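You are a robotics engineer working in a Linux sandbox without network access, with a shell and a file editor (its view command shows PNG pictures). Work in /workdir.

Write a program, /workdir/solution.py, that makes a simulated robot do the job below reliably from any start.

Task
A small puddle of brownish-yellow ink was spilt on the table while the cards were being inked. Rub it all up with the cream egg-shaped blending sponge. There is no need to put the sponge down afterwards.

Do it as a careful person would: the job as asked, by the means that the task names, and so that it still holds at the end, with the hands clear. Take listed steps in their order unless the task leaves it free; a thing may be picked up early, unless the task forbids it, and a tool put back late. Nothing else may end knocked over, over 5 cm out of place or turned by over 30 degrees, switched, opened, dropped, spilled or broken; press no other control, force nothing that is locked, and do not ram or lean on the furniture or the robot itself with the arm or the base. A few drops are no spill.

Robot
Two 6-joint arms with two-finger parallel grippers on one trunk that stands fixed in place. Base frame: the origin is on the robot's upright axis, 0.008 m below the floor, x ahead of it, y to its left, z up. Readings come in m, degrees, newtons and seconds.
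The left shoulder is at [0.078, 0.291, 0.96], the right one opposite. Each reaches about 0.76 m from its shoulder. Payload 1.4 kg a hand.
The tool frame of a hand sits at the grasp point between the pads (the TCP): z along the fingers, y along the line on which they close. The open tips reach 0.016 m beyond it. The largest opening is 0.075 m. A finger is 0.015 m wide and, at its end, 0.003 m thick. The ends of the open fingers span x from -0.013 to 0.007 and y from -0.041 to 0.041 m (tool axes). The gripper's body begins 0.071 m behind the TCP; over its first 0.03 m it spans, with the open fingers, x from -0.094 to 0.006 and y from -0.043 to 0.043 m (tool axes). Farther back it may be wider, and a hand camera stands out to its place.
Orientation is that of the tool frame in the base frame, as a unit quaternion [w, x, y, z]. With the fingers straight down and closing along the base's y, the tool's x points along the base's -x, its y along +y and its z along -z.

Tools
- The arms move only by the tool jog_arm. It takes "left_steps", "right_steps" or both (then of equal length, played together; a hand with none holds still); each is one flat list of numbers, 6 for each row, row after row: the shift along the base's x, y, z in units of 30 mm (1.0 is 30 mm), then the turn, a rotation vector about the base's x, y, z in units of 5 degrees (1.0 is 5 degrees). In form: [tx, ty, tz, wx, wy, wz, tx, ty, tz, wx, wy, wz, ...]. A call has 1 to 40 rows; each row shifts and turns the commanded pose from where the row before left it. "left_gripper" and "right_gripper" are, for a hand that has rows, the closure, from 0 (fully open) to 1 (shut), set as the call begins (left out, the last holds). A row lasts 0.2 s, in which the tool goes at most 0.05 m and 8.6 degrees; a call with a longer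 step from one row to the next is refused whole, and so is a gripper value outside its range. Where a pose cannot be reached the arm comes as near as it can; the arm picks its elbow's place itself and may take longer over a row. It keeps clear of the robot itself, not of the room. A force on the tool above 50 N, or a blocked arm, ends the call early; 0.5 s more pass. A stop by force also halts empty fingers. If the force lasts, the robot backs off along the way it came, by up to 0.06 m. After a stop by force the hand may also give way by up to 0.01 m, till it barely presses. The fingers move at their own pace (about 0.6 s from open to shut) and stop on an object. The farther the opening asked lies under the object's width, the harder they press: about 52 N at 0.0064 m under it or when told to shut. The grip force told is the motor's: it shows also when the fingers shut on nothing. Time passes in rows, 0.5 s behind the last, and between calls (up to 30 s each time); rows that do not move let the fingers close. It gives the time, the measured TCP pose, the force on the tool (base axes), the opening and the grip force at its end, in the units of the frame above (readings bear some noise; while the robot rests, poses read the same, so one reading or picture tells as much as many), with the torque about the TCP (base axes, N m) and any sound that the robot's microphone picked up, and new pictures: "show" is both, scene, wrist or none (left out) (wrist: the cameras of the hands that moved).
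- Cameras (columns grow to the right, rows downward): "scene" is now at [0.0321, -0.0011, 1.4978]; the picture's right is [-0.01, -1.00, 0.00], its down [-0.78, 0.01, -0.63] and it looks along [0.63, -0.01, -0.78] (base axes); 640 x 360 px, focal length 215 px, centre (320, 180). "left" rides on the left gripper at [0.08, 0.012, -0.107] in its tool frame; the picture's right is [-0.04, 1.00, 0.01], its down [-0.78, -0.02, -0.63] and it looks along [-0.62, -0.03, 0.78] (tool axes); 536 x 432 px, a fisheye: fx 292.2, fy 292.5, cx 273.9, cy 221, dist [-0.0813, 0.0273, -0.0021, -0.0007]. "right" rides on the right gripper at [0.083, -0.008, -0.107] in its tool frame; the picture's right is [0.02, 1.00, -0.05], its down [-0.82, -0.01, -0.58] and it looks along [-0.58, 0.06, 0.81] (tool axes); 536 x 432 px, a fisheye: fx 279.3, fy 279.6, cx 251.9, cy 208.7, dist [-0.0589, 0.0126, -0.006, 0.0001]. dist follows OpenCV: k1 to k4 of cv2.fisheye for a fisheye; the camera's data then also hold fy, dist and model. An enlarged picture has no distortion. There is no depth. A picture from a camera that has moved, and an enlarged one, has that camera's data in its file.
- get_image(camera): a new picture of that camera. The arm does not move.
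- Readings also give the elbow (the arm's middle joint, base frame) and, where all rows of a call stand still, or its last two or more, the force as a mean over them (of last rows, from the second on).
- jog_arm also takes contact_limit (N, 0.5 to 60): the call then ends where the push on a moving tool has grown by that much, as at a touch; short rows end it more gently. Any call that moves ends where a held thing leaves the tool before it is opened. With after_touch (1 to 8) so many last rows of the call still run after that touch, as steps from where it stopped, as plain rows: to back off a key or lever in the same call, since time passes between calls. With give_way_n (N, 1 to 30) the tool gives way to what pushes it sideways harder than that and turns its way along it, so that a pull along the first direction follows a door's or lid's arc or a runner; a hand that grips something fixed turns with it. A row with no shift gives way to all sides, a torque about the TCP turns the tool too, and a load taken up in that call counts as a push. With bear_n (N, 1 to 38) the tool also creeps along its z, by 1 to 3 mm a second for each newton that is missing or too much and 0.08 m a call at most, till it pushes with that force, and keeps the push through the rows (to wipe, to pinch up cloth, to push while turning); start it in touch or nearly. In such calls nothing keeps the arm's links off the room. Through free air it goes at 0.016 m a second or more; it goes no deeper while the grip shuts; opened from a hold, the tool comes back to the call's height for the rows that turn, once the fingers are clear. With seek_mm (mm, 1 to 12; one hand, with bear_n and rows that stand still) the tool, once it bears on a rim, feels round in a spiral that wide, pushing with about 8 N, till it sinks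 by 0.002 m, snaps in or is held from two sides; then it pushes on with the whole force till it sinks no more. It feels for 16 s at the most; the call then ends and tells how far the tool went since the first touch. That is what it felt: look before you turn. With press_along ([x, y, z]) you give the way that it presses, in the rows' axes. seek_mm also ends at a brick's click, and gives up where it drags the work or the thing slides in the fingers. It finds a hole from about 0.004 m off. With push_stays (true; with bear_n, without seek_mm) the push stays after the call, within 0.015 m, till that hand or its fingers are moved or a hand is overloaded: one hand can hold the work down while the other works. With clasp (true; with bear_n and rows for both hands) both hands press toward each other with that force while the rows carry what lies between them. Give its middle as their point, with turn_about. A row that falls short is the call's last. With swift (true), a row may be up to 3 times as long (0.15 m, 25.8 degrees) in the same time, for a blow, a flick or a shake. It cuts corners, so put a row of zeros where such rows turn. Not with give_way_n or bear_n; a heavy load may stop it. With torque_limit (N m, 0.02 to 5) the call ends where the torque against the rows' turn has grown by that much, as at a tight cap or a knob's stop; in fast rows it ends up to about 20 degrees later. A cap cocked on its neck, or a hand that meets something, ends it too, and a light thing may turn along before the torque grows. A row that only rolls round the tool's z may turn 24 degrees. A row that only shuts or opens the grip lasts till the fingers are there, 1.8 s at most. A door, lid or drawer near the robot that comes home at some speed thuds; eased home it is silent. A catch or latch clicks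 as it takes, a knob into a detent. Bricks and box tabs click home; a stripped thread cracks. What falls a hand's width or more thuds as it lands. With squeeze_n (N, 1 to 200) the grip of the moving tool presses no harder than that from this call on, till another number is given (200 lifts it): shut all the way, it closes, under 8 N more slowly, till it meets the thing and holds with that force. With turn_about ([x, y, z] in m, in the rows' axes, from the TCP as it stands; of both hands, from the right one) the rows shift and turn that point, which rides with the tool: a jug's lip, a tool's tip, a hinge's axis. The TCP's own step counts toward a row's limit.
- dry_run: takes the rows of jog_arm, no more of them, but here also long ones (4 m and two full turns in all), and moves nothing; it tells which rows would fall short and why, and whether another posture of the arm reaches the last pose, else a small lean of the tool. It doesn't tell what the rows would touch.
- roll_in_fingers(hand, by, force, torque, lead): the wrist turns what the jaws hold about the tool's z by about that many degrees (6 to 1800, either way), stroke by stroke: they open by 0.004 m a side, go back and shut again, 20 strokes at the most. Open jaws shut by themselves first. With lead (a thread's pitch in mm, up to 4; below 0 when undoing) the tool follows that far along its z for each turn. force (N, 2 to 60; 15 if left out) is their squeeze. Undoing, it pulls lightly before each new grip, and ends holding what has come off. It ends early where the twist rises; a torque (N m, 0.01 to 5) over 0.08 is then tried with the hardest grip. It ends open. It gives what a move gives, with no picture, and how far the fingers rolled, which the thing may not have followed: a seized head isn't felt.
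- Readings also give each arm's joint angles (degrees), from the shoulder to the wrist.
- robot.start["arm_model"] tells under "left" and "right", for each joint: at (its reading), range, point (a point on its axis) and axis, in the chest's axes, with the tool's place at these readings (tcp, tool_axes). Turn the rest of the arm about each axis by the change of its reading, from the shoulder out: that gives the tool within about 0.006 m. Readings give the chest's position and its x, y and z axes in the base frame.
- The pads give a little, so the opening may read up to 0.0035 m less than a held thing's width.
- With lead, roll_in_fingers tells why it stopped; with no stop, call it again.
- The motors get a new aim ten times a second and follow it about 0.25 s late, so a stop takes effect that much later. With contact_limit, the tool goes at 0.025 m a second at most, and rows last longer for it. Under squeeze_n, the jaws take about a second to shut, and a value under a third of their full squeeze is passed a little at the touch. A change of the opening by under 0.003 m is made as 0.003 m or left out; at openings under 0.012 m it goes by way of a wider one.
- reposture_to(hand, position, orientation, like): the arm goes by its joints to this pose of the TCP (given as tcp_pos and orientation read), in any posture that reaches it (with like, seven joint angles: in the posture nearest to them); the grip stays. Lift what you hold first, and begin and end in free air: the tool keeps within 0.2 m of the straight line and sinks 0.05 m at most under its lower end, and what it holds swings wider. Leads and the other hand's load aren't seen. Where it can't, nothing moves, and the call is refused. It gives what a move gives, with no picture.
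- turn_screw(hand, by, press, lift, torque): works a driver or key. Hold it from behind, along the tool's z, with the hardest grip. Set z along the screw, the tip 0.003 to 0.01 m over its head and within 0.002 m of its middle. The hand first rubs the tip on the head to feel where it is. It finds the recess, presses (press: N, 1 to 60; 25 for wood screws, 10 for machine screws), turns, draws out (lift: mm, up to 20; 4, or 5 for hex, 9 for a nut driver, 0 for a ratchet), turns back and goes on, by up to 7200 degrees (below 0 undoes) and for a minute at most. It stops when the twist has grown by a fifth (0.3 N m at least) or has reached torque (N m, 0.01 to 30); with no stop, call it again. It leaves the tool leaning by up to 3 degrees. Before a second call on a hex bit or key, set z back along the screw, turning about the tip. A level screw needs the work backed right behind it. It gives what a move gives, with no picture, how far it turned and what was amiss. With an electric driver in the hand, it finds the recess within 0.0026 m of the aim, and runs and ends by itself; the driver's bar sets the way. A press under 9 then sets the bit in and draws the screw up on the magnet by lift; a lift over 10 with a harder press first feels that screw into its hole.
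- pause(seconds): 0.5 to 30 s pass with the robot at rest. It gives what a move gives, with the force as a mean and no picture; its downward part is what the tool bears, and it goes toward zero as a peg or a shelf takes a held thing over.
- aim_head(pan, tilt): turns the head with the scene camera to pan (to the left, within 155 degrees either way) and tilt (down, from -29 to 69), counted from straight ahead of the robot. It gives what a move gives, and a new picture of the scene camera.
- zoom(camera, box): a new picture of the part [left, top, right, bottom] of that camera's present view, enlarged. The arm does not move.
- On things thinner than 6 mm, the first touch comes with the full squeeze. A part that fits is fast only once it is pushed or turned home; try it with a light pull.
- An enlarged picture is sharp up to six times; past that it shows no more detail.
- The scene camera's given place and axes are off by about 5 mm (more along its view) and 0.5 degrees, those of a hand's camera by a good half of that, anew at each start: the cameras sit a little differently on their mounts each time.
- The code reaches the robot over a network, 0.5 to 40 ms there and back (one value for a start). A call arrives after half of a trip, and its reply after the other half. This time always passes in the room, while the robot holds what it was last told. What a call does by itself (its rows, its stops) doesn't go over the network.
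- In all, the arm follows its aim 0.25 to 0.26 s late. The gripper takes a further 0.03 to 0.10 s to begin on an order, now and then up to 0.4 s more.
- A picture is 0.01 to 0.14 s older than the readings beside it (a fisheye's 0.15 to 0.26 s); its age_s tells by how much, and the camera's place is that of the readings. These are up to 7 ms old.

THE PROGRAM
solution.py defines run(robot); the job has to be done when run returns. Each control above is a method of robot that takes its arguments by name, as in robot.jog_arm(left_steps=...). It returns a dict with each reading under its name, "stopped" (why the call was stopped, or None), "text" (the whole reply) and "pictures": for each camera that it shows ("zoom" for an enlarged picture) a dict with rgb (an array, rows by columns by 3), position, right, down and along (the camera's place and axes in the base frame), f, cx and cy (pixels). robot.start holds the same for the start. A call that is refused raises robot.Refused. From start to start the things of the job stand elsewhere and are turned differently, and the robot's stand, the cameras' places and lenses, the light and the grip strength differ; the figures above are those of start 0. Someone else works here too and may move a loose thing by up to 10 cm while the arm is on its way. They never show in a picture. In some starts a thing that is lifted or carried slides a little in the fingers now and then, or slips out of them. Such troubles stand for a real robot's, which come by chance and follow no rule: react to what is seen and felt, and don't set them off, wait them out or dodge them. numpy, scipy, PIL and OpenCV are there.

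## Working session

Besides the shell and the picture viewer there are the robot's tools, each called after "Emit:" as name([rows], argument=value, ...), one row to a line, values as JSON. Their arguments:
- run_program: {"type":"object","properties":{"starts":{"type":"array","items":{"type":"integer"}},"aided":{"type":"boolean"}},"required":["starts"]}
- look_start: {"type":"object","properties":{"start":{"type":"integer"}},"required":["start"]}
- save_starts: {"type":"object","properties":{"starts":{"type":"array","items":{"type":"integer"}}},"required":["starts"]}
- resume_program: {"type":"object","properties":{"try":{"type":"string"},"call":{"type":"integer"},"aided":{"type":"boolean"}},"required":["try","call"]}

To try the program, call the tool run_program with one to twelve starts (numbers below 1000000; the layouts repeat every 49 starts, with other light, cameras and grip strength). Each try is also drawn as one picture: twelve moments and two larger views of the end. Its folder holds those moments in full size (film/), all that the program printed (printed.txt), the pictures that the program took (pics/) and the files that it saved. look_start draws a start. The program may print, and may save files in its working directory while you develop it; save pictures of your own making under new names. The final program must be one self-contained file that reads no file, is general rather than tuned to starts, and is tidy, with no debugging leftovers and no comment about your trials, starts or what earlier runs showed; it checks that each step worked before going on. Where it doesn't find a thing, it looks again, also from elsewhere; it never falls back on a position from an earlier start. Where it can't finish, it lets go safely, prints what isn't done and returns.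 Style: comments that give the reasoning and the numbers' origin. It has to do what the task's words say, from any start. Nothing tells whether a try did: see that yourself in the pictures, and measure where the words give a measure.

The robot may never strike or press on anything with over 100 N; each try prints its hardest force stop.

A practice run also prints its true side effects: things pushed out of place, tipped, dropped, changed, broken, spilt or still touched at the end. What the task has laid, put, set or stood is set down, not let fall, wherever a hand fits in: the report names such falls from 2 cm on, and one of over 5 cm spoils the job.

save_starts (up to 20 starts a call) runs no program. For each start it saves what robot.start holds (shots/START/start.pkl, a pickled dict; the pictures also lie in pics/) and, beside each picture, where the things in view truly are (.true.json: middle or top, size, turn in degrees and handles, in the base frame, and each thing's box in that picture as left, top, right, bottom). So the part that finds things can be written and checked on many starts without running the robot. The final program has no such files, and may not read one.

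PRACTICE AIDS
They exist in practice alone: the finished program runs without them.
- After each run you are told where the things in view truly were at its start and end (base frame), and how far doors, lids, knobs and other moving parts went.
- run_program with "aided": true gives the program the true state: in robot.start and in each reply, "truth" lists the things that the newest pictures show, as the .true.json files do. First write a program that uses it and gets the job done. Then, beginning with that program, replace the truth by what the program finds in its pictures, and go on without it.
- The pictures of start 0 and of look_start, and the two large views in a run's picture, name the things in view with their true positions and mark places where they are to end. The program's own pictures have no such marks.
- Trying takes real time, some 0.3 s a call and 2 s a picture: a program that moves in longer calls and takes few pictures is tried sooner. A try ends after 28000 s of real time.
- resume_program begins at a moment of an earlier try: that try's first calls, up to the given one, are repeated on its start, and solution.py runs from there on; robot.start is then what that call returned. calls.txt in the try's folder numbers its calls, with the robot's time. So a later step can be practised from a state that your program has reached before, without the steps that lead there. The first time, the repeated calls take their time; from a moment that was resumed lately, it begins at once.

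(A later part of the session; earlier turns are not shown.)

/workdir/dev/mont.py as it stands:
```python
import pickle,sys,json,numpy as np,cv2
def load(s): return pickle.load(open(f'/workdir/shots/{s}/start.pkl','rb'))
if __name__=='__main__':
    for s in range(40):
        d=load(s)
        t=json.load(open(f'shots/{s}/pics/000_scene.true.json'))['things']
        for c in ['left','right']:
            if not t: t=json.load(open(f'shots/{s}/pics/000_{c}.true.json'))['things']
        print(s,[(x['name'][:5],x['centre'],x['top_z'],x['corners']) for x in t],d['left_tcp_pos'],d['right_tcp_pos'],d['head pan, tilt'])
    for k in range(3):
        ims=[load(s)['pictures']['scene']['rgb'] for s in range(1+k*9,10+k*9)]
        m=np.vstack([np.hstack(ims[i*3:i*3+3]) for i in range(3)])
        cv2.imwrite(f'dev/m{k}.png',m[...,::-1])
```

```bash
cd /workdir; sed -i "s/\[(x\['name'\]\[:5\],x\['centre'\],x\['top_z'\],x\['corners'\]) for x in t\]/[{k:v for k,v in x.items() if k not in('name','box')} for x in t]/" dev/mont.py; python3 dev/mont.py
```

```text
0 [{'centre': [0.42, 0.012, 0.849], 'corners': [[0.435, 0.03, 0.85], [0.416, 0.038, 0.845], [0.403, -0.003, 0.852], [0.427, -0.01, 0.85]], 'top_z': 0.869}] [0.2908, 0.1613, 1.0258] [0.2578, -0.0919, 1.0255] [-0.8, 51.2]
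1 [{'centre': [0.457, -0.184, 0.962], 'corners': [[0.483, -0.179, 0.963], [0.472, -0.158, 0.957], [0.431, -0.186, 0.965], [0.447, -0.209, 0.963]], 'top_z': 0.985}, {'centre': [0.576, -0.585, 0.955], 'size': [0.058, 0.028, 0.027], 'yaw': -85.0, 'tilt': 0, 'foot_top_z': [0.941, 0.968]}, {'centre': [0.558, -0.724, 0.941], 'size': [0.048, 0.085, 0.0], 'yaw': -102.0, 'tilt': 0, 'foot_top_z': [0.941, 0.942]}, {'centre': [0.641, -0.644, 0.955], 'size': [0.058, 0.028, 0.027], 'yaw': -50.0, 'tilt': 0, 'foot_top_z': [0.941, 0.968]}] [0.3065, 0.3027, 1.0333] [0.2369, -0.462, 1.0343] [-3.7, 37.6]
2 [{'centre': [0.521, -0.183, 0.958], 'corners': [[0.54, -0.201, 0.959], [0.526, -0.157, 0.958], [0.503, -0.16, 0.953], [0.513, -0.208, 0.961]], 'top_z': 0.981}] [0.3062, 0.302, 1.0332] [0.2364, -0.4631, 1.0344] [-16.0, 35.3]
3 [{'centre': [0.574, -0.117, 0.932], 'corners': [[0.601, -0.123, 0.928], [0.565, -0.093, 0.935], [0.548, -0.115, 0.933], [0.586, -0.139, 0.933]], 'top_z': 0.954}] [0.3986, 0.3013, 0.8843] [0.3047, -0.3021, 0.8841] [17.5, 49.9]
4 [{'centre': [0.537, 0.05, 0.872], 'corners': [[0.56, 0.041, 0.872], [0.561, 0.062, 0.868], [0.516, 0.061, 0.874], [0.518, 0.035, 0.873]], 'top_z': 0.893}, {'centre': [0.618, -0.453, 0.865], 'size': [0.052, 0.025, 0.024], 'yaw': -66.0, 'tilt': 0, 'foot_top_z': [0.853, 0.877]}, {'centre': [0.751, -0.472, 0.865], 'size': [0.052, 0.025, 0.024], 'yaw': -94.0, 'tilt': 0, 'foot_top_z': [0.853, 0.877]}, {'centre': [0.71, -0.542, 0.853], 'size': [0.044, 0.077, 0.0], 'yaw': -61.0, 'tilt': 0, 'foot_top_z': [0.853, 0.853]}, {'centre': [0.807, -0.248, 0.855], 'size': [0.208, 0.18, 0.002], 'yaw': -90.0, 'tilt': 0, 'foot_top_z': [0.853, 0.856]}, {'centre': [0.808, -0.257, 0.857], 'size': [0.298, 0.037, 0.002], 'yaw': -161.0, 'tilt': 0, 'foot_top_z': [0.855,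 0.858]}, {'centre': [0.721, -0.588, 0.853], 'size': [0.044, 0.077, 0.0], 'yaw': -117.0, 'tilt': 0, 'foot_top_z': [0.853, 0.854]}, {'centre': [0.732, 0.601, 0.858], 'size': [0.01, 0.01, 0.126], 'yaw': -76.0, 'tilt': 90, 'foot_top_z': [0.853, 0.863]}] [0.3982, 0.301, 0.8854] [0.3969, -0.2991, 0.8844] [10.7, 54.5]
5 [{'centre': [0.449, -0.043, 0.856], 'corners': [[0.475, -0.043, 0.852], [0.436, -0.024, 0.858], [0.426, -0.047, 0.857], [0.465, -0.061, 0.856]], 'top_z': 0.876}, {'centre': [0.554, -0.51, 0.849], 'size': [0.051, 0.025, 0.024], 'yaw': -115.0, 'tilt': 0, 'foot_top_z': [0.838, 0.861]}, {'centre': [0.661, -0.499, 0.849], 'size': [0.051, 0.025, 0.024], 'yaw': -71.0, 'tilt': 0, 'foot_top_z': [0.838, 0.861]}, {'centre': [0.736, -0.319, 0.839], 'size': [0.203, 0.175, 0.002], 'yaw': -92.0, 'tilt': 0, 'foot_top_z': [0.838, 0.841]}, {'centre': [0.738, -0.328, 0.841], 'size': [0.275, 0.034, 0.002], 'yaw': -163.0, 'tilt': 0, 'foot_top_z': [0.84, 0.843]}, {'centre': [0.75, -0.171, 0.841], 'corners': [[0.868, -0.164, 0.839], [0.871, -0.146, 0.839], [0.652, -0.16, 0.838], [0.654, -0.173, 0.838]], 'top_z': 0.853}, {'centre': [0.631, -0.628, 0.838], 'size': [0.042, 0.075, 0.0], 'yaw': -93.0, 'tilt': 0, 'foot_top_z': [0.838, 0.838]}, {'centre': [0.751, -0.502, 0.852], 'size': [0.071, 0.071, 0.012], 'yaw': -100.0, 'tilt': 0, 'foot_top_z': [0.846, 0.858]}, {'centre': [0.751, -0.502, 0.846], 'size': [0.071, 0.071, 0.017], 'yaw': -100.0, 'tilt': 0, 'foot_top_z': [0.838, 0.855]}, {'centre': [0.602, -0.655, 0.838], 'size': [0.042, 0.075, 0.0], 'yaw': -121.0, 'tilt': 0, 'foot_top_z': [0.838, 0.838]}] [0.2471, 0.1185, 1.0321] [0.3973, -0.2996, 0.8842] [22.3, 61.2]
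6 [{'centre': [0.567, -0.107, 0.924], 'corners': [[0.591, -0.117, 0.925], [0.563, -0.082, 0.924], [0.543, -0.092, 0.919], [0.569, -0.132, 0.926]], 'top_z': 0.946}, {'centre': [0.581, -0.586, 0.917], 'size': [0.055, 0.027, 0.026], 'yaw': -114.0, 'tilt': 0, 'foot_top_z': [0.904, 0.929]}, {'centre': [0.669, 0.467, 0.909], 'size': [0.01, 0.01, 0.133], 'yaw': -39.0, 'tilt': 90, 'foot_top_z': [0.904, 0.915]}] [0.3062, 0.3002, 1.0319] [0.2362, -0.4635, 1.0344] [-24.6, 36.4]
7 [{'centre': [0.417, -0.177, 0.847], 'corners': [[0.434, -0.197, 0.843], [0.423, -0.155, 0.85], [0.399, -0.162, 0.848], [0.414, -0.201, 0.848]], 'top_z': 0.868}, {'centre': [0.548, -0.619, 0.841], 'size': [0.051, 0.024, 0.023], 'yaw': -63.0, 'tilt': 0, 'foot_top_z': [0.829, 0.853]}, {'centre': [0.648, 0.394, 0.834], 'size': [0.009, 0.009, 0.122], 'yaw': -93.0, 'tilt': 90, 'foot_top_z': [0.829, 0.839]}, {'centre': [0.561, -0.669, 0.829], 'size': [0.042, 0.075, 0.0], 'yaw': -98.0, 'tilt': 0, 'foot_top_z': [0.829, 0.83]}, {'centre': [0.546, -0.712, 0.83], 'size': [0.042, 0.075, 0.0], 'yaw': -130.0, 'tilt': 0, 'foot_top_z': [0.829, 0.83]}, {'centre': [0.636, -0.554, 0.841], 'size': [0.051, 0.024, 0.023], 'yaw': -104.0, 'tilt': 0, 'foot_top_z': [0.829, 0.853]}, {'centre': [0.7, 0.39, 0.835], 'size': [0.012, 0.011, 0.03], 'yaw': -93.0, 'tilt': 90, 'foot_top_z': [0.829, 0.84]}] [0.306, 0.2981, 1.0241] [0.2362, -0.4915, 1.0232] [-16.7, 53.4]
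8 [{'centre': [0.484, -0.188, 0.863], 'corners': [[0.502, -0.208, 0.859], [0.489, -0.165, 0.866], [0.464, -0.174, 0.864], [0.482, -0.212, 0.864]], 'top_z': 0.884}, {'centre': [0.51, -0.565, 0.857], 'size': [0.052, 0.025, 0.024], 'yaw': -57.0, 'tilt': 0, 'foot_top_z': [0.845, 0.869]}, {'centre': [0.722, -0.388, 0.846], 'size': [0.207, 0.179, 0.002], 'yaw': -98.0, 'tilt': 0, 'foot_top_z': [0.845, 0.848]}, {'centre': [0.588, -0.577, 0.857], 'size': [0.052, 0.025, 0.024], 'yaw': -75.0, 'tilt': 0, 'foot_top_z': [0.845, 0.869]}, {'centre': [0.722, -0.397, 0.849], 'size': [0.286, 0.035, 0.002], 'yaw': -170.0, 'tilt': 0, 'foot_top_z': [0.847, 0.85]}, {'centre': [0.715, 0.454, 0.85], 'size': [0.01, 0.01, 0.125], 'yaw': -95.0, 'tilt': 90, 'foot_top_z': [0.845, 0.855]}, {'centre': [0.717, 0.526, 0.845], 'size': [0.067, 0.096, 0.0], 'yaw': -91.0, 'tilt': 0, 'foot_top_z': [0.845, 0.845]}, {'centre': [0.769, 0.448, 0.85], 'size': [0.013, 0.011, 0.031], 'yaw': -95.0, 'tilt': 90, 'foot_top_z': [0.845, 0.856]}, {'centre': [0.682, -0.586, 0.859], 'size': [0.073, 0.073, 0.013], 'yaw': -63.0, 'tilt': 0, 'foot_top_z': [0.853, 0.866]}, {'centre': [0.682, -0.586, 0.853], 'size': [0.073, 0.073, 0.017], 'yaw': -63.0, 'tilt': 0, 'foot_top_z': [0.845, 0.862]}, {'centre': [0.576, -0.685, 0.845], 'size': [0.043, 0.077, 0.0], 'yaw': -67.0, 'tilt': 0, 'foot_top_z': [0.845, 0.845]}, {'centre': [0.617, -0.665, 0.845], 'size': [0.043, 0.077, 0.0], 'yaw': -102.0, 'tilt': 0, 'foot_top_z': [0.845, 0.846]}, {'centre': [0.825, -0.289, 0.847], 'corners': [[0.866, -0.225, 0.847], [0.849, -0.22, 0.848], [0.786, -0.292, 0.847], [0.825, -0.328, 0.846]], 'top_z': 0.849}, {'centre': [0.819, -0.417, 0.852], 'handles': [[0.819, -0.416, 0.853]], 'moves': 'turns', 'axis': [1.0, -0.06, -0.01], 'pivot': [0.816, -0.461, 0.847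], 'now': 2.6, 'shut_open': [3.0, 0.0]}, {'centre': [0.819, -0.416, 0.85], 'size': [0.12, 0.013, 0.002], 'yaw': -94.0, 'tilt': 4, 'foot_top_z': [0.845, 0.854]}, {'centre': [0.715, 0.613, 0.845], 'size': [0.067, 0.096, 0.0], 'yaw': -98.0, 'tilt': 0, 'foot_top_z': [0.845, 0.845]}] [0.397, 0.2998, 0.8858] [0.3979, -0.2994, 0.8845] [-27.2, 43.5]
9 [{'centre': [0.48, -0.1, 0.843], 'corners': [[0.499, -0.117, 0.839], [0.482, -0.077, 0.845], [0.459, -0.087, 0.844], [0.48, -0.123, 0.843]], 'top_z': 0.863}] [0.2561, 0.0937, 1.02] [0.2864, -0.1697, 1.0188] [-22.2, 47.2]
10 [{'centre': [0.544, -0.088, 0.827], 'corners': [[0.567, -0.086, 0.828], [0.529, -0.071, 0.828], [0.518, -0.087, 0.823], [0.556, -0.108, 0.83]], 'top_z': 0.847}, {'centre': [0.547, -0.562, 0.821], 'size': [0.05, 0.024, 0.023], 'yaw': -108.0, 'tilt': 0, 'foot_top_z': [0.809, 0.832]}, {'centre': [0.5, -0.644, 0.809], 'size': [0.042, 0.074, 0.0], 'yaw': -41.0, 'tilt': 0, 'foot_top_z': [0.809, 0.81]}, {'centre': [0.616, -0.484, 0.821], 'size': [0.05, 0.024, 0.023], 'yaw': -88.0, 'tilt': 0, 'foot_top_z': [0.809, 0.832]}, {'centre': [0.581, -0.618, 0.809], 'size': [0.042, 0.074, 0.0], 'yaw': -77.0, 'tilt': 0, 'foot_top_z': [0.809, 0.81]}] [0.2995, 0.1461, 1.0036] [0.2628, -0.4643, 1.0019] [17.8, 44.4]
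11 [{'centre': [0.525, -0.111, 0.841], 'corners': [[0.542, -0.127, 0.842], [0.53, -0.088, 0.842], [0.51, -0.09, 0.837], [0.518, -0.133, 0.844]], 'top_z': 0.862}] [0.2647, 0.0669, 1.0192] [0.2811, -0.182, 1.0178] [20.4, 48.4]
12 [{'centre': [0.571, -0.053, 0.927], 'corners': [[0.592, -0.067, 0.93], [0.593, -0.039, 0.928], [0.548, -0.042, 0.928], [0.545, -0.064, 0.923]], 'top_z': 0.95}, {'centre': [0.577, -0.583, 0.92], 'size': [0.055, 0.027, 0.026], 'yaw': -103.0, 'tilt': 0, 'foot_top_z': [0.908, 0.933]}, {'centre': [0.551, -0.689, 0.908], 'size': [0.046, 0.082, 0.0], 'yaw': -71.0, 'tilt': 0, 'foot_top_z': [0.908, 0.908]}] [0.3054, 0.302, 1.0329] [0.2345, -0.4612, 1.034] [-12.6, 37.7]
13 [{'centre': [0.492, -0.237, 0.914], 'corners': [[0.511, -0.22, 0.915], [0.492, -0.208, 0.91], [0.471, -0.251, 0.917], [0.496, -0.262, 0.915]], 'top_z': 0.936}, {'centre': [0.547, -0.616, 0.907], 'size': [0.055, 0.027, 0.026], 'yaw': -98.0, 'tilt': 0, 'foot_top_z': [0.894, 0.92]}, {'centre': [0.599, -0.661, 0.894], 'size': [0.046, 0.082, 0.0], 'yaw': -95.0, 'tilt': 0, 'foot_top_z': [0.894, 0.895]}, {'centre': [0.654, -0.577, 0.907], 'size': [0.055, 0.027, 0.026], 'yaw': -76.0, 'tilt': 0, 'foot_top_z': [0.894, 0.92]}] [0.3058, 0.3001, 1.0317] [0.2364, -0.4645, 1.0345] [-11.7, 39.7]
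14 [{'centre': [0.474, -0.113, 0.864], 'corners': [[0.499, -0.117, 0.86], [0.464, -0.091, 0.866], [0.45, -0.112, 0.865], [0.486, -0.133, 0.864]], 'top_z': 0.884}, {'centre': [0.541, -0.561, 0.857], 'size': [0.051, 0.025, 0.024], 'yaw': -53.0, 'tilt': 0, 'foot_top_z': [0.845, 0.869]}, {'centre': [0.697, 0.422, 0.85], 'size': [0.01, 0.01, 0.124], 'yaw': -96.0, 'tilt': 90, 'foot_top_z': [0.845, 0.856]}, {'centre': [0.716, -0.277, 0.848], 'corners': [[0.754, -0.247, 0.847], [0.698, -0.251, 0.848], [0.688, -0.296, 0.85], [0.742, -0.31, 0.852]], 'top_z': 0.853}, {'centre': [0.7, -0.41, 0.847], 'size': [0.205, 0.177, 0.002], 'yaw': -99.0, 'tilt': 0, 'foot_top_z': [0.845, 0.849]}, {'centre': [0.7, -0.419, 0.849], 'size': [0.278, 0.034, 0.002], 'yaw': -170.0, 'tilt': 0, 'foot_top_z': [0.848, 0.851]}, {'centre': [0.611, -0.567, 0.857], 'size': [0.051, 0.025, 0.024], 'yaw': -98.0, 'tilt': 0, 'foot_top_z': [0.845, 0.869]}, {'centre': [0.75, 0.416, 0.851], 'size': [0.013, 0.011, 0.03], 'yaw': -96.0, 'tilt': 90, 'foot_top_z': [0.845, 0.856]}, {'centre': [0.733, 0.505, 0.846], 'size': [0.067, 0.095, 0.0], 'yaw': -86.0, 'tilt': 0, 'foot_top_z': [0.845, 0.846]}, {'centre': [0.5, -0.686, 0.846], 'size': [0.043, 0.076, 0.0], 'yaw': -99.0, 'tilt': 0, 'foot_top_z': [0.845, 0.846]}, {'centre': [0.79, -0.23, 0.848], 'size': [0.018, 0.021, 0.003], 'yaw': -134.0, 'tilt': 2, 'foot_top_z': [0.846, 0.85]}, {'centre': [0.698, 0.58, 0.846], 'size': [0.067, 0.095, 0.0], 'yaw': -99.0, 'tilt': 0, 'foot_top_z': [0.845, 0.846]}, {'centre': [0.692, -0.595, 0.86], 'size': [0.072, 0.072, 0.012], 'yaw': -107.0, 'tilt': 0, 'foot_top_z': [0.854, 0.866]}, {'centre': [0.692, -0.595, 0.854], 'size': [0.072, 0.072, 0.017], 'yaw': -107.0, 'tilt': 0, 'foot_top_z': [0.845, 0.862]}, {'centre': [0.814, -0.238, 0.848], 'size':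 [0.017, 0.02, 0.004], 'yaw': -81.0, 'tilt': 0, 'foot_top_z': [0.846, 0.851]}, {'centre': [0.797, -0.447, 0.852], 'handles': [[0.797, -0.446, 0.853]], 'moves': 'turns', 'axis': [1.0, -0.04, -0.01], 'pivot': [0.795, -0.491, 0.848], 'now': 2.6, 'shut_open': [3.0, 0.0]}] [0.3984, 0.3005, 0.8856] [0.3976, -0.2996, 0.8844] [8.3, 46.4]
15 [{'centre': [0.449, -0.119, 0.956], 'corners': [[0.473, -0.109, 0.957], [0.427, -0.104, 0.957], [0.42, -0.126, 0.951], [0.468, -0.136, 0.959]], 'top_z': 0.979}, {'centre': [0.668, -0.562, 0.949], 'size': [0.057, 0.027, 0.026], 'yaw': -61.0, 'tilt': 0, 'foot_top_z': [0.936, 0.962]}] [0.2384, 0.461, 1.0342] [0.2913, -0.3777, 0.8842] [-14.3, 45.9]
16 [{'centre': [0.641, -0.092, 0.835], 'corners': [[0.664, -0.092, 0.838], [0.651, -0.07, 0.836], [0.618, -0.095, 0.836], [0.627, -0.113, 0.831]], 'top_z': 0.855}, {'centre': [0.671, -0.493, 0.829], 'size': [0.05, 0.024, 0.023], 'yaw': -119.0, 'tilt': 0, 'foot_top_z': [0.817, 0.84]}] [0.2546, 0.0944, 1.0116] [0.268, -0.4532, 1.0101] [15.9, 52.0]
17 [{'centre': [0.583, -0.165, 0.881], 'corners': [[0.607, -0.168, 0.884], [0.597, -0.144, 0.882], [0.559, -0.165, 0.882], [0.565, -0.185, 0.877]], 'top_z': 0.902}, {'centre': [0.64, 0.524, 0.867], 'size': [0.01, 0.01, 0.127], 'yaw': -87.0, 'tilt': 90, 'foot_top_z': [0.862, 0.872]}, {'centre': [0.603, -0.579, 0.874], 'size': [0.053, 0.025, 0.024], 'yaw': -123.0, 'tilt': 0, 'foot_top_z': [0.862, 0.886]}, {'centre': [0.695, 0.526, 0.868], 'size': [0.013, 0.011, 0.031], 'yaw': -87.0, 'tilt': 90, 'foot_top_z': [0.862, 0.873]}, {'centre': [0.772, -0.317, 0.864], 'size': [0.21, 0.181, 0.002], 'yaw': -90.0, 'tilt': 0, 'foot_top_z': [0.862, 0.865]}, {'centre': [0.632, 0.597, 0.862], 'size': [0.068, 0.097, 0.0], 'yaw': -83.0, 'tilt': 0, 'foot_top_z': [0.862, 0.862]}, {'centre':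 [0.774, -0.326, 0.866], 'size': [0.291, 0.036, 0.002], 'yaw': -161.0, 'tilt': 0, 'foot_top_z': [0.864, 0.867]}, {'centre': [0.701, -0.544, 0.874], 'size': [0.053, 0.025, 0.024], 'yaw': -84.0, 'tilt': 0, 'foot_top_z': [0.862, 0.886]}, {'centre': [0.783, -0.495, 0.877], 'size': [0.073, 0.073, 0.013], 'yaw': -119.0, 'tilt': 0, 'foot_top_z': [0.871, 0.883]}, {'centre': [0.783, -0.495, 0.871], 'size': [0.074, 0.074, 0.018], 'yaw': -119.0, 'tilt': 0, 'foot_top_z': [0.862, 0.88]}, {'centre': [0.617, 0.684, 0.862], 'size': [0.068, 0.097, 0.0], 'yaw': -90.0, 'tilt': 0, 'foot_top_z': [0.862, 0.862]}] [0.3976, 0.2996, 0.8859] [0.3936, -0.2973, 0.8851] [-22.7, 50.8]
18 [{'centre': [0.579, -0.026, 0.945], 'corners': [[0.6, -0.011, 0.948], [0.574, 0.0, 0.946], [0.561, -0.044, 0.945], [0.58, -0.055, 0.94]], 'top_z': 0.967}, {'centre': [0.63, -0.462, 0.937], 'size': [0.057, 0.027, 0.026], 'yaw': -35.0, 'tilt': 0, 'foot_top_z': [0.924, 0.951]}] [0.2374, 0.4615, 1.0343] [0.2922, -0.3773, 0.8847] [-10.1, 35.8]
19 [{'centre': [0.418, -0.077, 0.836], 'corners': [[0.432, -0.058, 0.839], [0.407, -0.056, 0.837], [0.407, -0.098, 0.837], [0.427, -0.102, 0.832]], 'top_z': 0.856}, {'centre': [0.6, -0.521, 0.83], 'size': [0.051, 0.024, 0.024], 'yaw': -62.0, 'tilt': 0, 'foot_top_z': [0.818, 0.841]}, {'centre': [0.622, -0.61, 0.818], 'size': [0.042, 0.075, 0.0], 'yaw': -115.0, 'tilt': 0, 'foot_top_z': [0.818, 0.818]}] [0.2909, 0.1624, 1.013] [0.2702, -0.4506, 1.0104] [5.5, 61.2]
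20 [{'centre': [0.526, 0.027, 0.846], 'corners': [[0.549, 0.033, 0.847], [0.509, 0.042, 0.847], [0.5, 0.024, 0.842], [0.541, 0.009, 0.849]], 'top_z': 0.866}] [0.274, 0.1915, 1.0218] [0.2634, -0.0676, 1.023] [-4.9, 59.3]
21 [{'centre': [0.545, -0.053, 0.934], 'corners': [[0.557, -0.076, 0.935], [0.557, -0.03, 0.935], [0.535, -0.026, 0.93], [0.53, -0.073, 0.937]], 'top_z': 0.957}] [0.3976, 0.3005, 0.8847] [0.3051, -0.2979, 0.8842] [19.5, 46.4]
22 [{'centre': [0.43, -0.1, 0.929], 'corners': [[0.456, -0.104, 0.931], [0.419, -0.077, 0.93], [0.403, -0.092, 0.925], [0.438, -0.125, 0.932]], 'top_z': 0.952}, {'centre': [0.515, -0.643, 0.922], 'size': [0.056, 0.027, 0.026], 'yaw': -144.0, 'tilt': 0, 'foot_top_z': [0.91, 0.935]}, {'centre': [0.693, 0.49, 0.915], 'size': [0.01, 0.01, 0.134], 'yaw': -106.0, 'tilt': 90, 'foot_top_z': [0.909, 0.921]}, {'centre': [0.647, -0.605, 0.922], 'size': [0.056, 0.027, 0.026], 'yaw': -76.0, 'tilt': 0, 'foot_top_z': [0.91, 0.935]}] [0.3062, 0.3005, 1.0331] [0.236, -0.462, 1.0336] [4.6, 54.4]
23 [{'centre': [0.619, -0.166, 0.923], 'corners': [[0.647, -0.17, 0.919], [0.607, -0.144, 0.926], [0.593, -0.167, 0.924], [0.633, -0.187, 0.924]], 'top_z': 0.946}, {'centre': [0.672, -0.526, 0.916], 'size': [0.056, 0.027, 0.026], 'yaw': -140.0, 'tilt': 0, 'foot_top_z': [0.904, 0.929]}] [0.3065, 0.298, 0.8858] [0.3082, -0.2997, 0.8849] [2.7, 48.7]
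24 [{'centre': [0.534, -0.077, 0.877], 'corners': [[0.555, -0.065, 0.878], [0.54, -0.051, 0.873], [0.512, -0.086, 0.88], [0.533, -0.101, 0.878]], 'top_z': 0.898}, {'centre': [0.641, -0.552, 0.871], 'size': [0.052, 0.025, 0.024], 'yaw': -90.0, 'tilt': 0, 'foot_top_z': [0.858, 0.883]}, {'centre': [0.691, 0.538, 0.859], 'size': [0.068, 0.097, 0.0], 'yaw': -99.0, 'tilt': 0, 'foot_top_z': [0.858, 0.859]}, {'centre': [0.773, 0.44, 0.864], 'size': [0.01, 0.01, 0.126], 'yaw': -63.0, 'tilt': 90, 'foot_top_z': [0.858, 0.869]}, {'centre': [0.798, -0.358, 0.86], 'size': [0.209, 0.18, 0.002], 'yaw': -95.0, 'tilt': 0, 'foot_top_z': [0.858, 0.862]}, {'centre': [0.799, -0.368, 0.862], 'size': [0.281, 0.035, 0.002], 'yaw': -166.0, 'tilt': 0, 'foot_top_z': [0.861, 0.864]}, {'centre': [0.702, -0.575, 0.871], 'size': [0.052, 0.025, 0.024], 'yaw': -97.0, 'tilt': 0, 'foot_top_z': [0.858, 0.883]}, {'centre': [0.629, -0.655, 0.859], 'size': [0.044, 0.078, 0.0], 'yaw': -128.0, 'tilt': 0, 'foot_top_z': [0.858, 0.859]}] [0.399, 0.2998, 0.8866] [0.3937, -0.3026, 0.8846] [18.6, 64.8]
25 [{'centre': [0.662, -0.163, 0.923], 'corners': [[0.687, -0.163, 0.923], [0.681, -0.142, 0.918], [0.637, -0.16, 0.925], [0.648, -0.185, 0.924]], 'top_z': 0.945}, {'centre': [0.621, -0.623, 0.916], 'size': [0.055, 0.027, 0.026], 'yaw': -65.0, 'tilt': 0, 'foot_top_z': [0.903, 0.928]}] [0.3072, 0.2997, 0.8852] [0.3063, -0.3029, 0.8847] [-16.9, 47.1]
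26 [{'centre': [0.567, 0.059, 0.873], 'corners': [[0.582, 0.077, 0.874], [0.562, 0.085, 0.869], [0.55, 0.042, 0.876], [0.575, 0.036, 0.874]], 'top_z': 0.894}, {'centre': [0.663, -0.443, 0.867], 'size': [0.052, 0.025, 0.024], 'yaw': -39.0, 'tilt': 0, 'foot_top_z': [0.855, 0.879]}, {'centre': [0.731, -0.432, 0.867], 'size': [0.052, 0.025, 0.024], 'yaw': -87.0, 'tilt': 0, 'foot_top_z': [0.855, 0.879]}, {'centre': [0.683, -0.523, 0.855], 'size': [0.043, 0.077, 0.0], 'yaw': -88.0, 'tilt': 0, 'foot_top_z': [0.855, 0.855]}, {'centre': [0.637, 0.624, 0.86], 'size': [0.01, 0.01, 0.125], 'yaw': -111.0, 'tilt': 89, 'foot_top_z': [0.855, 0.866]}, {'centre': [0.809, -0.248, 0.856], 'size': [0.207, 0.179, 0.002], 'yaw': -91.0, 'tilt': 0, 'foot_top_z': [0.855, 0.858]}, {'centre': [0.811, -0.258, 0.859], 'size': [0.29, 0.036, 0.002], 'yaw': -162.0, 'tilt': 0, 'foot_top_z': [0.857, 0.86]}, {'centre': [0.687, 0.603, 0.861], 'size': [0.013, 0.011, 0.031], 'yaw': -111.0, 'tilt': 89, 'foot_top_z': [0.855, 0.866]}, {'centre': [0.708, -0.588, 0.855], 'size': [0.043, 0.077, 0.0], 'yaw': -56.0, 'tilt': 0, 'foot_top_z': [0.855, 0.855]}, {'centre': [0.696, 0.609, 0.855], 'size': [0.067, 0.096, 0.0], 'yaw': -56.0, 'tilt': 0, 'foot_top_z': [0.855, 0.855]}, {'centre': [0.812, -0.447, 0.869], 'size': [0.073, 0.073, 0.013], 'yaw': -80.0, 'tilt': 0, 'foot_top_z': [0.863, 0.876]}, {'centre': [0.812, -0.447, 0.863], 'size': [0.073, 0.073, 0.017], 'yaw': -80.0, 'tilt': 0, 'foot_top_z': [0.855, 0.872]}] [0.3966, 0.303, 0.8856] [0.3967, -0.3005, 0.8848] [-14.8, 42.9]
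27 [{'centre': [0.579, -0.196, 0.84], 'corners': [[0.602, -0.199, 0.841], [0.569, -0.175, 0.841], [0.554, -0.188, 0.836], [0.585, -0.218, 0.843]], 'top_z': 0.86}] [0.2599, 0.0854, 1.0162] [0.2912, -0.1688, 1.0189] [1.6, 58.4]
28 [{'centre': [0.389, -0.193, 0.96], 'corners': [[0.414, -0.187, 0.963], [0.394, -0.166, 0.961], [0.364, -0.203, 0.961], [0.378, -0.221, 0.956]], 'top_z': 0.984}, {'centre': [0.557, -0.672, 0.953], 'size': [0.058, 0.028, 0.027], 'yaw': -106.0, 'tilt': 0, 'foot_top_z': [0.94, 0.967]}, {'centre': [0.695, 0.479, 0.945], 'size': [0.011, 0.011, 0.14], 'yaw': -89.0, 'tilt': 90, 'foot_top_z': [0.94, 0.951]}, {'centre': [0.563, -0.74, 0.94], 'size': [0.048, 0.086, 0.0], 'yaw': -101.0, 'tilt': 0, 'foot_top_z': [0.94, 0.94]}] [0.3065, 0.3001, 1.0321] [0.2367, -0.4631, 1.0344] [-18.7, 59.4]
29 [{'centre': [0.58, -0.158, 0.871], 'corners': [[0.603, -0.152, 0.872], [0.592, -0.135, 0.867], [0.556, -0.161, 0.874], [0.572, -0.181, 0.872]], 'top_z': 0.892}, {'centre': [0.713, 0.354, 0.858], 'size': [0.01, 0.01, 0.125], 'yaw': -65.0, 'tilt': 90, 'foot_top_z': [0.852, 0.863]}, {'centre': [0.584, -0.564, 0.865], 'size': [0.052, 0.025, 0.024], 'yaw': -114.0, 'tilt': 0, 'foot_top_z': [0.853, 0.877]}, {'centre': [0.745, -0.418, 0.854], 'size': [0.207, 0.179, 0.002], 'yaw': -97.0, 'tilt': 0, 'foot_top_z': [0.853, 0.856]}, {'centre': [0.746, -0.428, 0.856], 'size': [0.281, 0.035, 0.002], 'yaw': -168.0, 'tilt': 0, 'foot_top_z': [0.855, 0.858]}, {'centre': [0.762, 0.376, 0.858], 'size': [0.013, 0.011, 0.031], 'yaw': -65.0, 'tilt': 90, 'foot_top_z': [0.852, 0.863]}, {'centre': [0.721, 0.492, 0.853], 'size': [0.067, 0.096, 0.0], 'yaw': -90.0, 'tilt': 0, 'foot_top_z': [0.853, 0.853]}, {'centre': [0.653, -0.585, 0.865], 'size': [0.052, 0.025, 0.024], 'yaw': -104.0, 'tilt': 0, 'foot_top_z':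 [0.853, 0.877]}, {'centre': [0.717, 0.579, 0.853], 'size': [0.067, 0.096, 0.0], 'yaw': -97.0, 'tilt': 0, 'foot_top_z': [0.853, 0.853]}] [0.3955, 0.2992, 0.8892] [0.3975, -0.297, 0.8841] [4.4, 61.9]
30 [{'centre': [0.562, -0.053, 0.84], 'corners': [[0.584, -0.047, 0.841], [0.544, -0.038, 0.841], [0.536, -0.056, 0.836], [0.577, -0.071, 0.843]], 'top_z': 0.86}] [0.2581, 0.0916, 1.0161] [0.2538, -0.0985, 1.0161] [-17.5, 60.9]
31 [{'centre': [0.358, -0.042, 0.84], 'corners': [[0.371, -0.065, 0.836], [0.369, -0.022, 0.842], [0.344, -0.024, 0.841], [0.351, -0.064, 0.84]], 'top_z': 0.86}] [0.3035, 0.1402, 1.0166] [0.2549, -0.099, 1.0159] [5.0, 57.3]
32 [{'centre': [0.585, 0.029, 0.863], 'corners': [[0.603, 0.043, 0.866], [0.579, 0.053, 0.864], [0.568, 0.012, 0.864], [0.586, 0.002, 0.859]], 'top_z': 0.884}, {'centre': [0.619, -0.424, 0.856], 'size': [0.052, 0.025, 0.024], 'yaw': -111.0, 'tilt': 0, 'foot_top_z': [0.844, 0.868]}, {'centre': [0.7, -0.449, 0.856], 'size': [0.052, 0.025, 0.024], 'yaw': -99.0, 'tilt': 0, 'foot_top_z': [0.844, 0.868]}, {'centre': [0.713, 0.508, 0.849], 'size': [0.01, 0.01, 0.125], 'yaw': -137.0, 'tilt': 90, 'foot_top_z': [0.844, 0.855]}, {'centre': [0.691, -0.541, 0.845], 'size': [0.043, 0.077, 0.0], 'yaw': -72.0, 'tilt': 0, 'foot_top_z': [0.845, 0.845]}, {'centre': [0.684, -0.561, 0.845], 'size': [0.043, 0.077, 0.0], 'yaw': -94.0, 'tilt': 0, 'foot_top_z': [0.844, 0.845]}, {'centre': [0.749, 0.468, 0.85], 'size': [0.013, 0.011, 0.031], 'yaw': -137.0, 'tilt': 90, 'foot_top_z': [0.844, 0.855]}, {'centre': [0.795, -0.272, 0.846], 'size': [0.207, 0.179, 0.002], 'yaw': -93.0, 'tilt': 0, 'foot_top_z': [0.844, 0.848]}, {'centre': [0.797, -0.281, 0.848], 'size': [0.291, 0.036, 0.002], 'yaw': -164.0, 'tilt': 0, 'foot_top_z': [0.847, 0.85]}, {'centre': [0.672, 0.649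, 0.845], 'size': [0.067, 0.096, 0.0], 'yaw': -68.0, 'tilt': 0, 'foot_top_z': [0.844, 0.845]}] [0.3932, 0.3013, 0.8886] [0.3972, -0.2995, 0.8843] [28.5, 42.8]
33 [{'centre': [0.587, -0.083, 0.834], 'corners': [[0.609, -0.076, 0.837], [0.59, -0.06, 0.835], [0.566, -0.093, 0.835], [0.58, -0.108, 0.83]], 'top_z': 0.854}, {'centre': [0.663, -0.471, 0.828], 'size': [0.05, 0.024, 0.023], 'yaw': -127.0, 'tilt': 0, 'foot_top_z': [0.816, 0.839]}] [0.3066, 0.1327, 1.0109] [0.2717, -0.4482, 1.0075] [25.6, 40.3]
34 [{'centre': [0.433, -0.138, 0.953], 'corners': [[0.459, -0.142, 0.956], [0.448, -0.116, 0.954], [0.406, -0.137, 0.954], [0.412, -0.159, 0.948]], 'top_z': 0.976}, {'centre': [0.637, -0.525, 0.946], 'size': [0.058, 0.028, 0.027], 'yaw': -94.0, 'tilt': 0, 'foot_top_z': [0.933, 0.959]}] [0.3055, 0.3002, 1.0327] [0.2377, -0.4612, 1.0337] [-24.2, 42.5]
35 [{'centre': [0.475, 0.004, 0.866], 'corners': [[0.498, 0.008, 0.869], [0.482, 0.027, 0.867], [0.452, -0.002, 0.867], [0.463, -0.02, 0.862]], 'top_z': 0.887}, {'centre': [0.562, -0.45, 0.86], 'size': [0.052, 0.025, 0.024], 'yaw': -112.0, 'tilt': 0, 'foot_top_z': [0.848, 0.872]}, {'centre': [0.596, 0.512, 0.853], 'size': [0.01, 0.01, 0.124], 'yaw': -42.0, 'tilt': 90, 'foot_top_z': [0.848, 0.858]}, {'centre': [0.587, -0.526, 0.848], 'size': [0.043, 0.077, 0.0], 'yaw': -40.0, 'tilt': 0, 'foot_top_z': [0.848, 0.848]}, {'centre': [0.668, -0.472, 0.86], 'size': [0.052, 0.025, 0.024], 'yaw': -85.0, 'tilt': 0, 'foot_top_z': [0.848, 0.872]}, {'centre': [0.633, 0.551, 0.853], 'size': [0.013, 0.011, 0.031], 'yaw': -42.0, 'tilt': 90, 'foot_top_z': [0.848, 0.859]}, {'centre': [0.746, -0.274, 0.85], 'size': [0.206, 0.178, 0.002], 'yaw': -92.0, 'tilt': 0, 'foot_top_z': [0.848, 0.851]}, {'centre': [0.747, -0.283, 0.852], 'size': [0.287, 0.035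, 0.002], 'yaw': -164.0, 'tilt': 0, 'foot_top_z': [0.85, 0.853]}, {'centre': [0.758, -0.46, 0.863], 'size': [0.072, 0.072, 0.012], 'yaw': -100.0, 'tilt': 0, 'foot_top_z': [0.856, 0.869]}, {'centre': [0.758, -0.46, 0.857], 'size': [0.072, 0.072, 0.017], 'yaw': -100.0, 'tilt': 0, 'foot_top_z': [0.848, 0.865]}, {'centre': [0.637, -0.631, 0.848], 'size': [0.043, 0.077, 0.0], 'yaw': -139.0, 'tilt': 0, 'foot_top_z': [0.848, 0.848]}, {'centre': [0.817, -0.167, 0.853], 'corners': [[0.878, -0.169, 0.85], [0.765, -0.123, 0.855], [0.765, -0.197, 0.856], [0.875, -0.187, 0.85]], 'top_z': 0.867}] [0.3991, 0.2976, 0.8846] [0.3967, -0.3032, 0.8843] [-7.3, 63.6]
36 [{'centre': [0.562, -0.006, 0.862], 'corners': [[0.586, -0.003, 0.862], [0.546, 0.012, 0.862], [0.535, -0.006, 0.857], [0.575, -0.026, 0.864]], 'top_z': 0.882}, {'centre': [0.567, -0.499, 0.855], 'size': [0.052, 0.025, 0.024], 'yaw': -72.0, 'tilt': 0, 'foot_top_z': [0.843, 0.867]}, {'centre': [0.657, -0.492, 0.855], 'size': [0.052, 0.025, 0.024], 'yaw': -99.0, 'tilt': 0, 'foot_top_z': [0.843, 0.867]}, {'centre': [0.748, -0.325, 0.845], 'size': [0.208, 0.18, 0.002], 'yaw': -96.0, 'tilt': 0, 'foot_top_z': [0.843, 0.846]}, {'centre': [0.749, -0.334, 0.847], 'size': [0.29, 0.036, 0.002], 'yaw': -167.0, 'tilt': 0, 'foot_top_z': [0.845, 0.848]}, {'centre': [0.595, -0.596, 0.843], 'size': [0.043, 0.077, 0.0], 'yaw': -62.0, 'tilt': 0, 'foot_top_z': [0.843, 0.844]}, {'centre': [0.651, 0.569, 0.843], 'size': [0.068, 0.097, 0.0], 'yaw': -48.0, 'tilt': 0, 'foot_top_z': [0.843, 0.843]}, {'centre': [0.578, -0.637, 0.843], 'size': [0.043, 0.077, 0.0], 'yaw': -143.0, 'tilt': 0, 'foot_top_z': [0.843, 0.843]}, {'centre': [0.735, -0.536, 0.858], 'size': [0.073, 0.073, 0.013], 'yaw': -93.0, 'tilt': 0, 'foot_top_z': [0.851, 0.864]}, {'centre': [0.735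, -0.536, 0.852], 'size': [0.073, 0.073, 0.017], 'yaw': -93.0, 'tilt': 0, 'foot_top_z': [0.843, 0.86]}, {'centre': [0.76, 0.494, 0.848], 'size': [0.01, 0.01, 0.126], 'yaw': -150.0, 'tilt': 90, 'foot_top_z': [0.843, 0.853]}, {'centre': [0.786, 0.447, 0.848], 'size': [0.013, 0.011, 0.031], 'yaw': -150.0, 'tilt': 90, 'foot_top_z': [0.843, 0.854]}] [0.3964, 0.2975, 0.8854] [0.3968, -0.3028, 0.8842] [-15.7, 49.5]
37 [{'centre': [0.544, -0.068, 0.919], 'corners': [[0.57, -0.07, 0.92], [0.532, -0.045, 0.92], [0.517, -0.061, 0.915], [0.553, -0.092, 0.922]], 'top_z': 0.942}, {'centre': [0.636, -0.562, 0.912], 'size': [0.056, 0.027, 0.026], 'yaw': -133.0, 'tilt': 0, 'foot_top_z': [0.899, 0.925]}, {'centre': [0.705, -0.48, 0.912], 'size': [0.056, 0.027, 0.026], 'yaw': -91.0, 'tilt': 0, 'foot_top_z': [0.899, 0.925]}] [0.2989, 0.2462, 0.8853] [0.3056, -0.3004, 0.8842] [16.5, 49.2]
38 [{'centre': [0.502, 0.016, 0.862], 'corners': [[0.524, 0.025, 0.865], [0.503, 0.04, 0.863], [0.482, 0.003, 0.863], [0.497, -0.011, 0.858]], 'top_z': 0.883}, {'centre': [0.612, -0.513, 0.856], 'size': [0.052, 0.025, 0.024], 'yaw': -118.0, 'tilt': 0, 'foot_top_z': [0.844, 0.868]}, {'centre': [0.725, -0.476, 0.856], 'size': [0.052, 0.025, 0.024], 'yaw': -70.0, 'tilt': 0, 'foot_top_z': [0.844, 0.868]}, {'centre': [0.805, -0.295, 0.845], 'size': [0.207, 0.179, 0.002], 'yaw': -94.0, 'tilt': 0, 'foot_top_z': [0.844, 0.847]}, {'centre': [0.806, -0.304, 0.848], 'size': [0.29, 0.036, 0.002], 'yaw': -165.0, 'tilt': 0, 'foot_top_z': [0.846, 0.849]}, {'centre': [0.689, -0.593, 0.844], 'size': [0.043, 0.077, 0.0], 'yaw': -68.0, 'tilt': 0, 'foot_top_z': [0.844, 0.844]}, {'centre': [0.772, 0.522, 0.849], 'size': [0.01, 0.01, 0.125], 'yaw': -53.0, 'tilt': 90, 'foot_top_z': [0.844, 0.854]}, {'centre': [0.685, -0.638, 0.844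], 'size': [0.043, 0.077, 0.0], 'yaw': -144.0, 'tilt': 0, 'foot_top_z': [0.844, 0.845]}] [0.3969, 0.2989, 0.8853] [0.398, -0.3007, 0.8843] [-13.2, 58.9]
39 [{'centre': [0.545, -0.059, 0.843], 'corners': [[0.568, -0.054, 0.844], [0.558, -0.036, 0.839], [0.522, -0.061, 0.846], [0.536, -0.081, 0.844]], 'top_z': 0.864}] [0.2523, 0.1025, 1.019] [0.2541, -0.1013, 1.0197] [12.9, 56.8]
```

View /workdir/dev/m0.png

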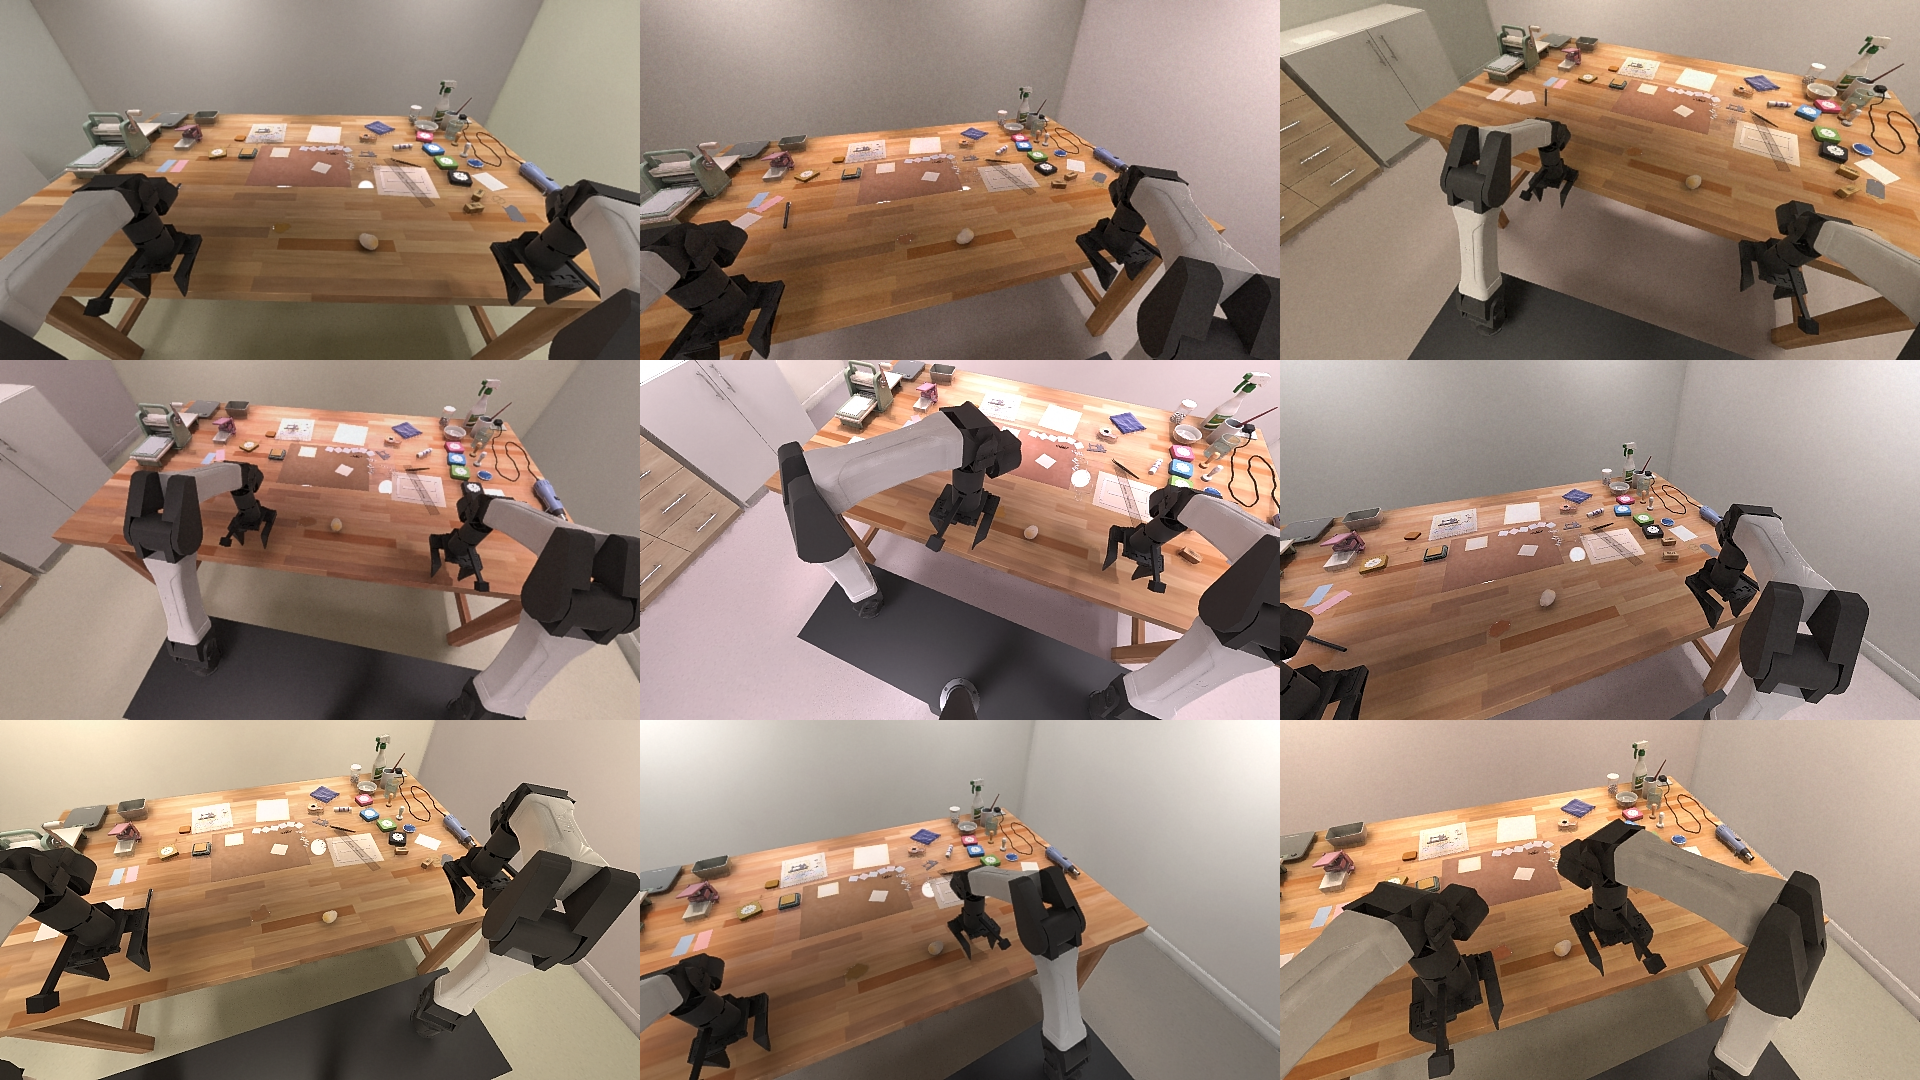

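```bash
cd /workdir; cat > solution.py <<'E'
import numpy as np, pickle
def run(robot):
    s=robot.start
    L=np.array(s['left_tcp_pos']);R=np.array(s['right_tcp_pos'])
    def mv(dl,dr):
        n=int(max(np.linalg.norm(dl),np.linalg.norm(dr))/0.03)+1
        return robot.jog_arm(left_steps=(list(dl/n/0.03)+[0,0,0])*n,right_steps=(list(dr/n/0.03)+[0,0,0])*n)
    r=mv(np.array([0,0,1.08-L[2]]),np.array([0,0,1.08-R[2]]))
    r=mv(np.array([0.25-L[0],0.45-L[1],0]),np.array([0.25-R[0],-0.45-R[1],0]))
    print(r['text'])
    out={}
    r=robot.aim_head(pan=0,tilt=52); out['scene']=r['pictures']['scene']
    print(r['text'])
    for name,box in [('z2',[160,90,480,270]),('z3',[213,120,427,240]),('z6a',[240,150,347,210]),('z6b',[240,190,347,250]),('sq',[240,140,340,240])]:
        r=robot.zoom(camera='scene',box=box); out[name]=r['pictures']['zoom']
        print({k:(v if k!='rgb' else v.shape) for k,v in out[name].items()})
    print(r['text'])
    pickle.dump(out,open('out.pkl','wb'))
E
```

```text
(no output)
```

Emit:
run_program(starts=[0])

```text
start 0: the program ran to its end; ended at 5 s after 8 calls; force stops 0; side effects: none; picture: runs/003_start0/film.png
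truly, at the start (base frame, m): egg-shaped blending sponge middle [0.42, 0.012, 0.849]
truly, at the end (base frame, m): egg-shaped blending sponge middle [0.42, 0.012, 0.849]; hello stamp middle [0.546, -0.461, 0.843], turned -118.0 degrees; brown powdered gift tag middle [0.569, -0.548, 0.831], turned -88.0 degrees; thanks stamp middle [0.613, -0.508, 0.843], turned -26.0 degrees; grey powdered gift tag middle [0.585, -0.632, 0.831], turned -72.0 degrees
1.6, 0.0, 91.4, 86.7, 90.3, -32.5]
right_elbow: [0.0831, -0.3151, 1.224]
left joints allow a turn about the tool's z of: [60.0, -140.0]
right joints allow a turn about the tool's z of: [160.0, -80.0]
chest position: [0.0, 0.0, 0.96]
chest axes: [[1.0, 0.0, 0.0], [0.0, 1.0, 0.0], [0.0, 0.0, 1.0]]
head pan, tilt: [-0.8, 51.2]
clock: 4.7
left_tcp_pos: [0.2471, 0.4514, 1.0322]
left_orientation: [0.0, -0.001, 1.0, -0.002]
left_wrist_force: [-2.7, -2.7, -2.1]
left_wrist_torque: [0.1, 0.04, 0.05]
left_gripper_width: 0.075
left_grip_force: 0.0
left_joint angles: [-33.3, 2.1, 0.0, 90.6, 87.5, 89.9, -33.2]
left_elbow: [0.0849, 0.3161, 1.2239]
right_tcp_pos: [0.2491, -0.449, 1.0307]
right_orientation: [0.001, -0.001, 1.0, -0.004]
right_wrist_force: [-2.1, 2.4, -2.4]
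right_wrist_torque: [-0.07, 0.01, -0.04]
right_gripper_width: 0.075
right_grip_force: 0.0
right_joint angles: [-32.4, 1.6, 0.0, 91.4, 86.7, 90.3, -32.4]
right_elbow: [0.0831, -0.3151, 1.224]
chest position: [0.0, 0.0, 0.96]
chest axes: [[1.0, 0.0, 0.0], [0.0, 1.0, 0.0], [0.0, 0.0, 1.0]]
head pan, tilt: [0.0, 52.0]
{'position': array([0.0313, 0.    , 1.4967]), 'right': array([ 8.e-04, -1.e+00,  0.e+00]), 'down': array([-7.879e-01, -7.000e-04, -6.159e-01]), 'along': array([ 6.159e-01,  5.000e-04, -7.879e-01]), 'f': 429.3, 'cx': 320.0, 'cy': 180.0, 'age_s': 0.041, 'rgb': (360, 640, 3)}
{'position': array([0.0313, 0.    , 1.4967]), 'right': array([ 9.e-04, -1.e+00,  0.e+00]), 'down': array([-7.879e-01, -7.000e-04, -6.159e-01]), 'along': array([ 6.159e-01,  5.000e-04, -7.879e-01]), 'f': 642.0, 'cx': 320.0, 'cy': 180.0, 'age_s': 0.051, 'rgb': (360, 640, 3)}
{'position': array([0.0313, 0.    , 1.4967]), 'right': array([ 9.e-04, -1.e+00,  0.e+00]), 'down': array([-7.879e-01, -7.000e-04, -6.159e-01]), 'along': array([ 6.159e-01,  5.000e-04, -7.879e-01]), 'f': 1284.0, 'cx': 478.5, 'cy': 180.0, 'age_s': 0.038, 'rgb': (360, 640, 3)}
{'position': array([0.0313, 0.    , 1.4967]), 'right': array([ 9.e-04, -1.e+00,  0.e+00]), 'down': array([-7.879e-01, -7.000e-04, -6.159e-01]), 'along': array([ 6.159e-01,  5.000e-04, -7.879e-01]), 'f': 1284.0, 'cx': 478.5, 'cy': -59.3, 'age_s': 0.048, 'rgb': (360, 640, 3)}
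{'position': array([0.0313, 0.    , 1.4967]), 'right': array([ 9.e-04, -1.e+00,  0.e+00]), 'down': array([-7.879e-01, -7.000e-04, -6.159e-01]), 'along': array([ 6.159e-01,  5.000e-04, -7.879e-01]), 'f': 772.8, 'cx': 428.0, 'cy': 144.0, 'age_s': 0.024, 'rgb': (360, 640, 3)}
3.60 times; it has an f, cx and cy of its own
```

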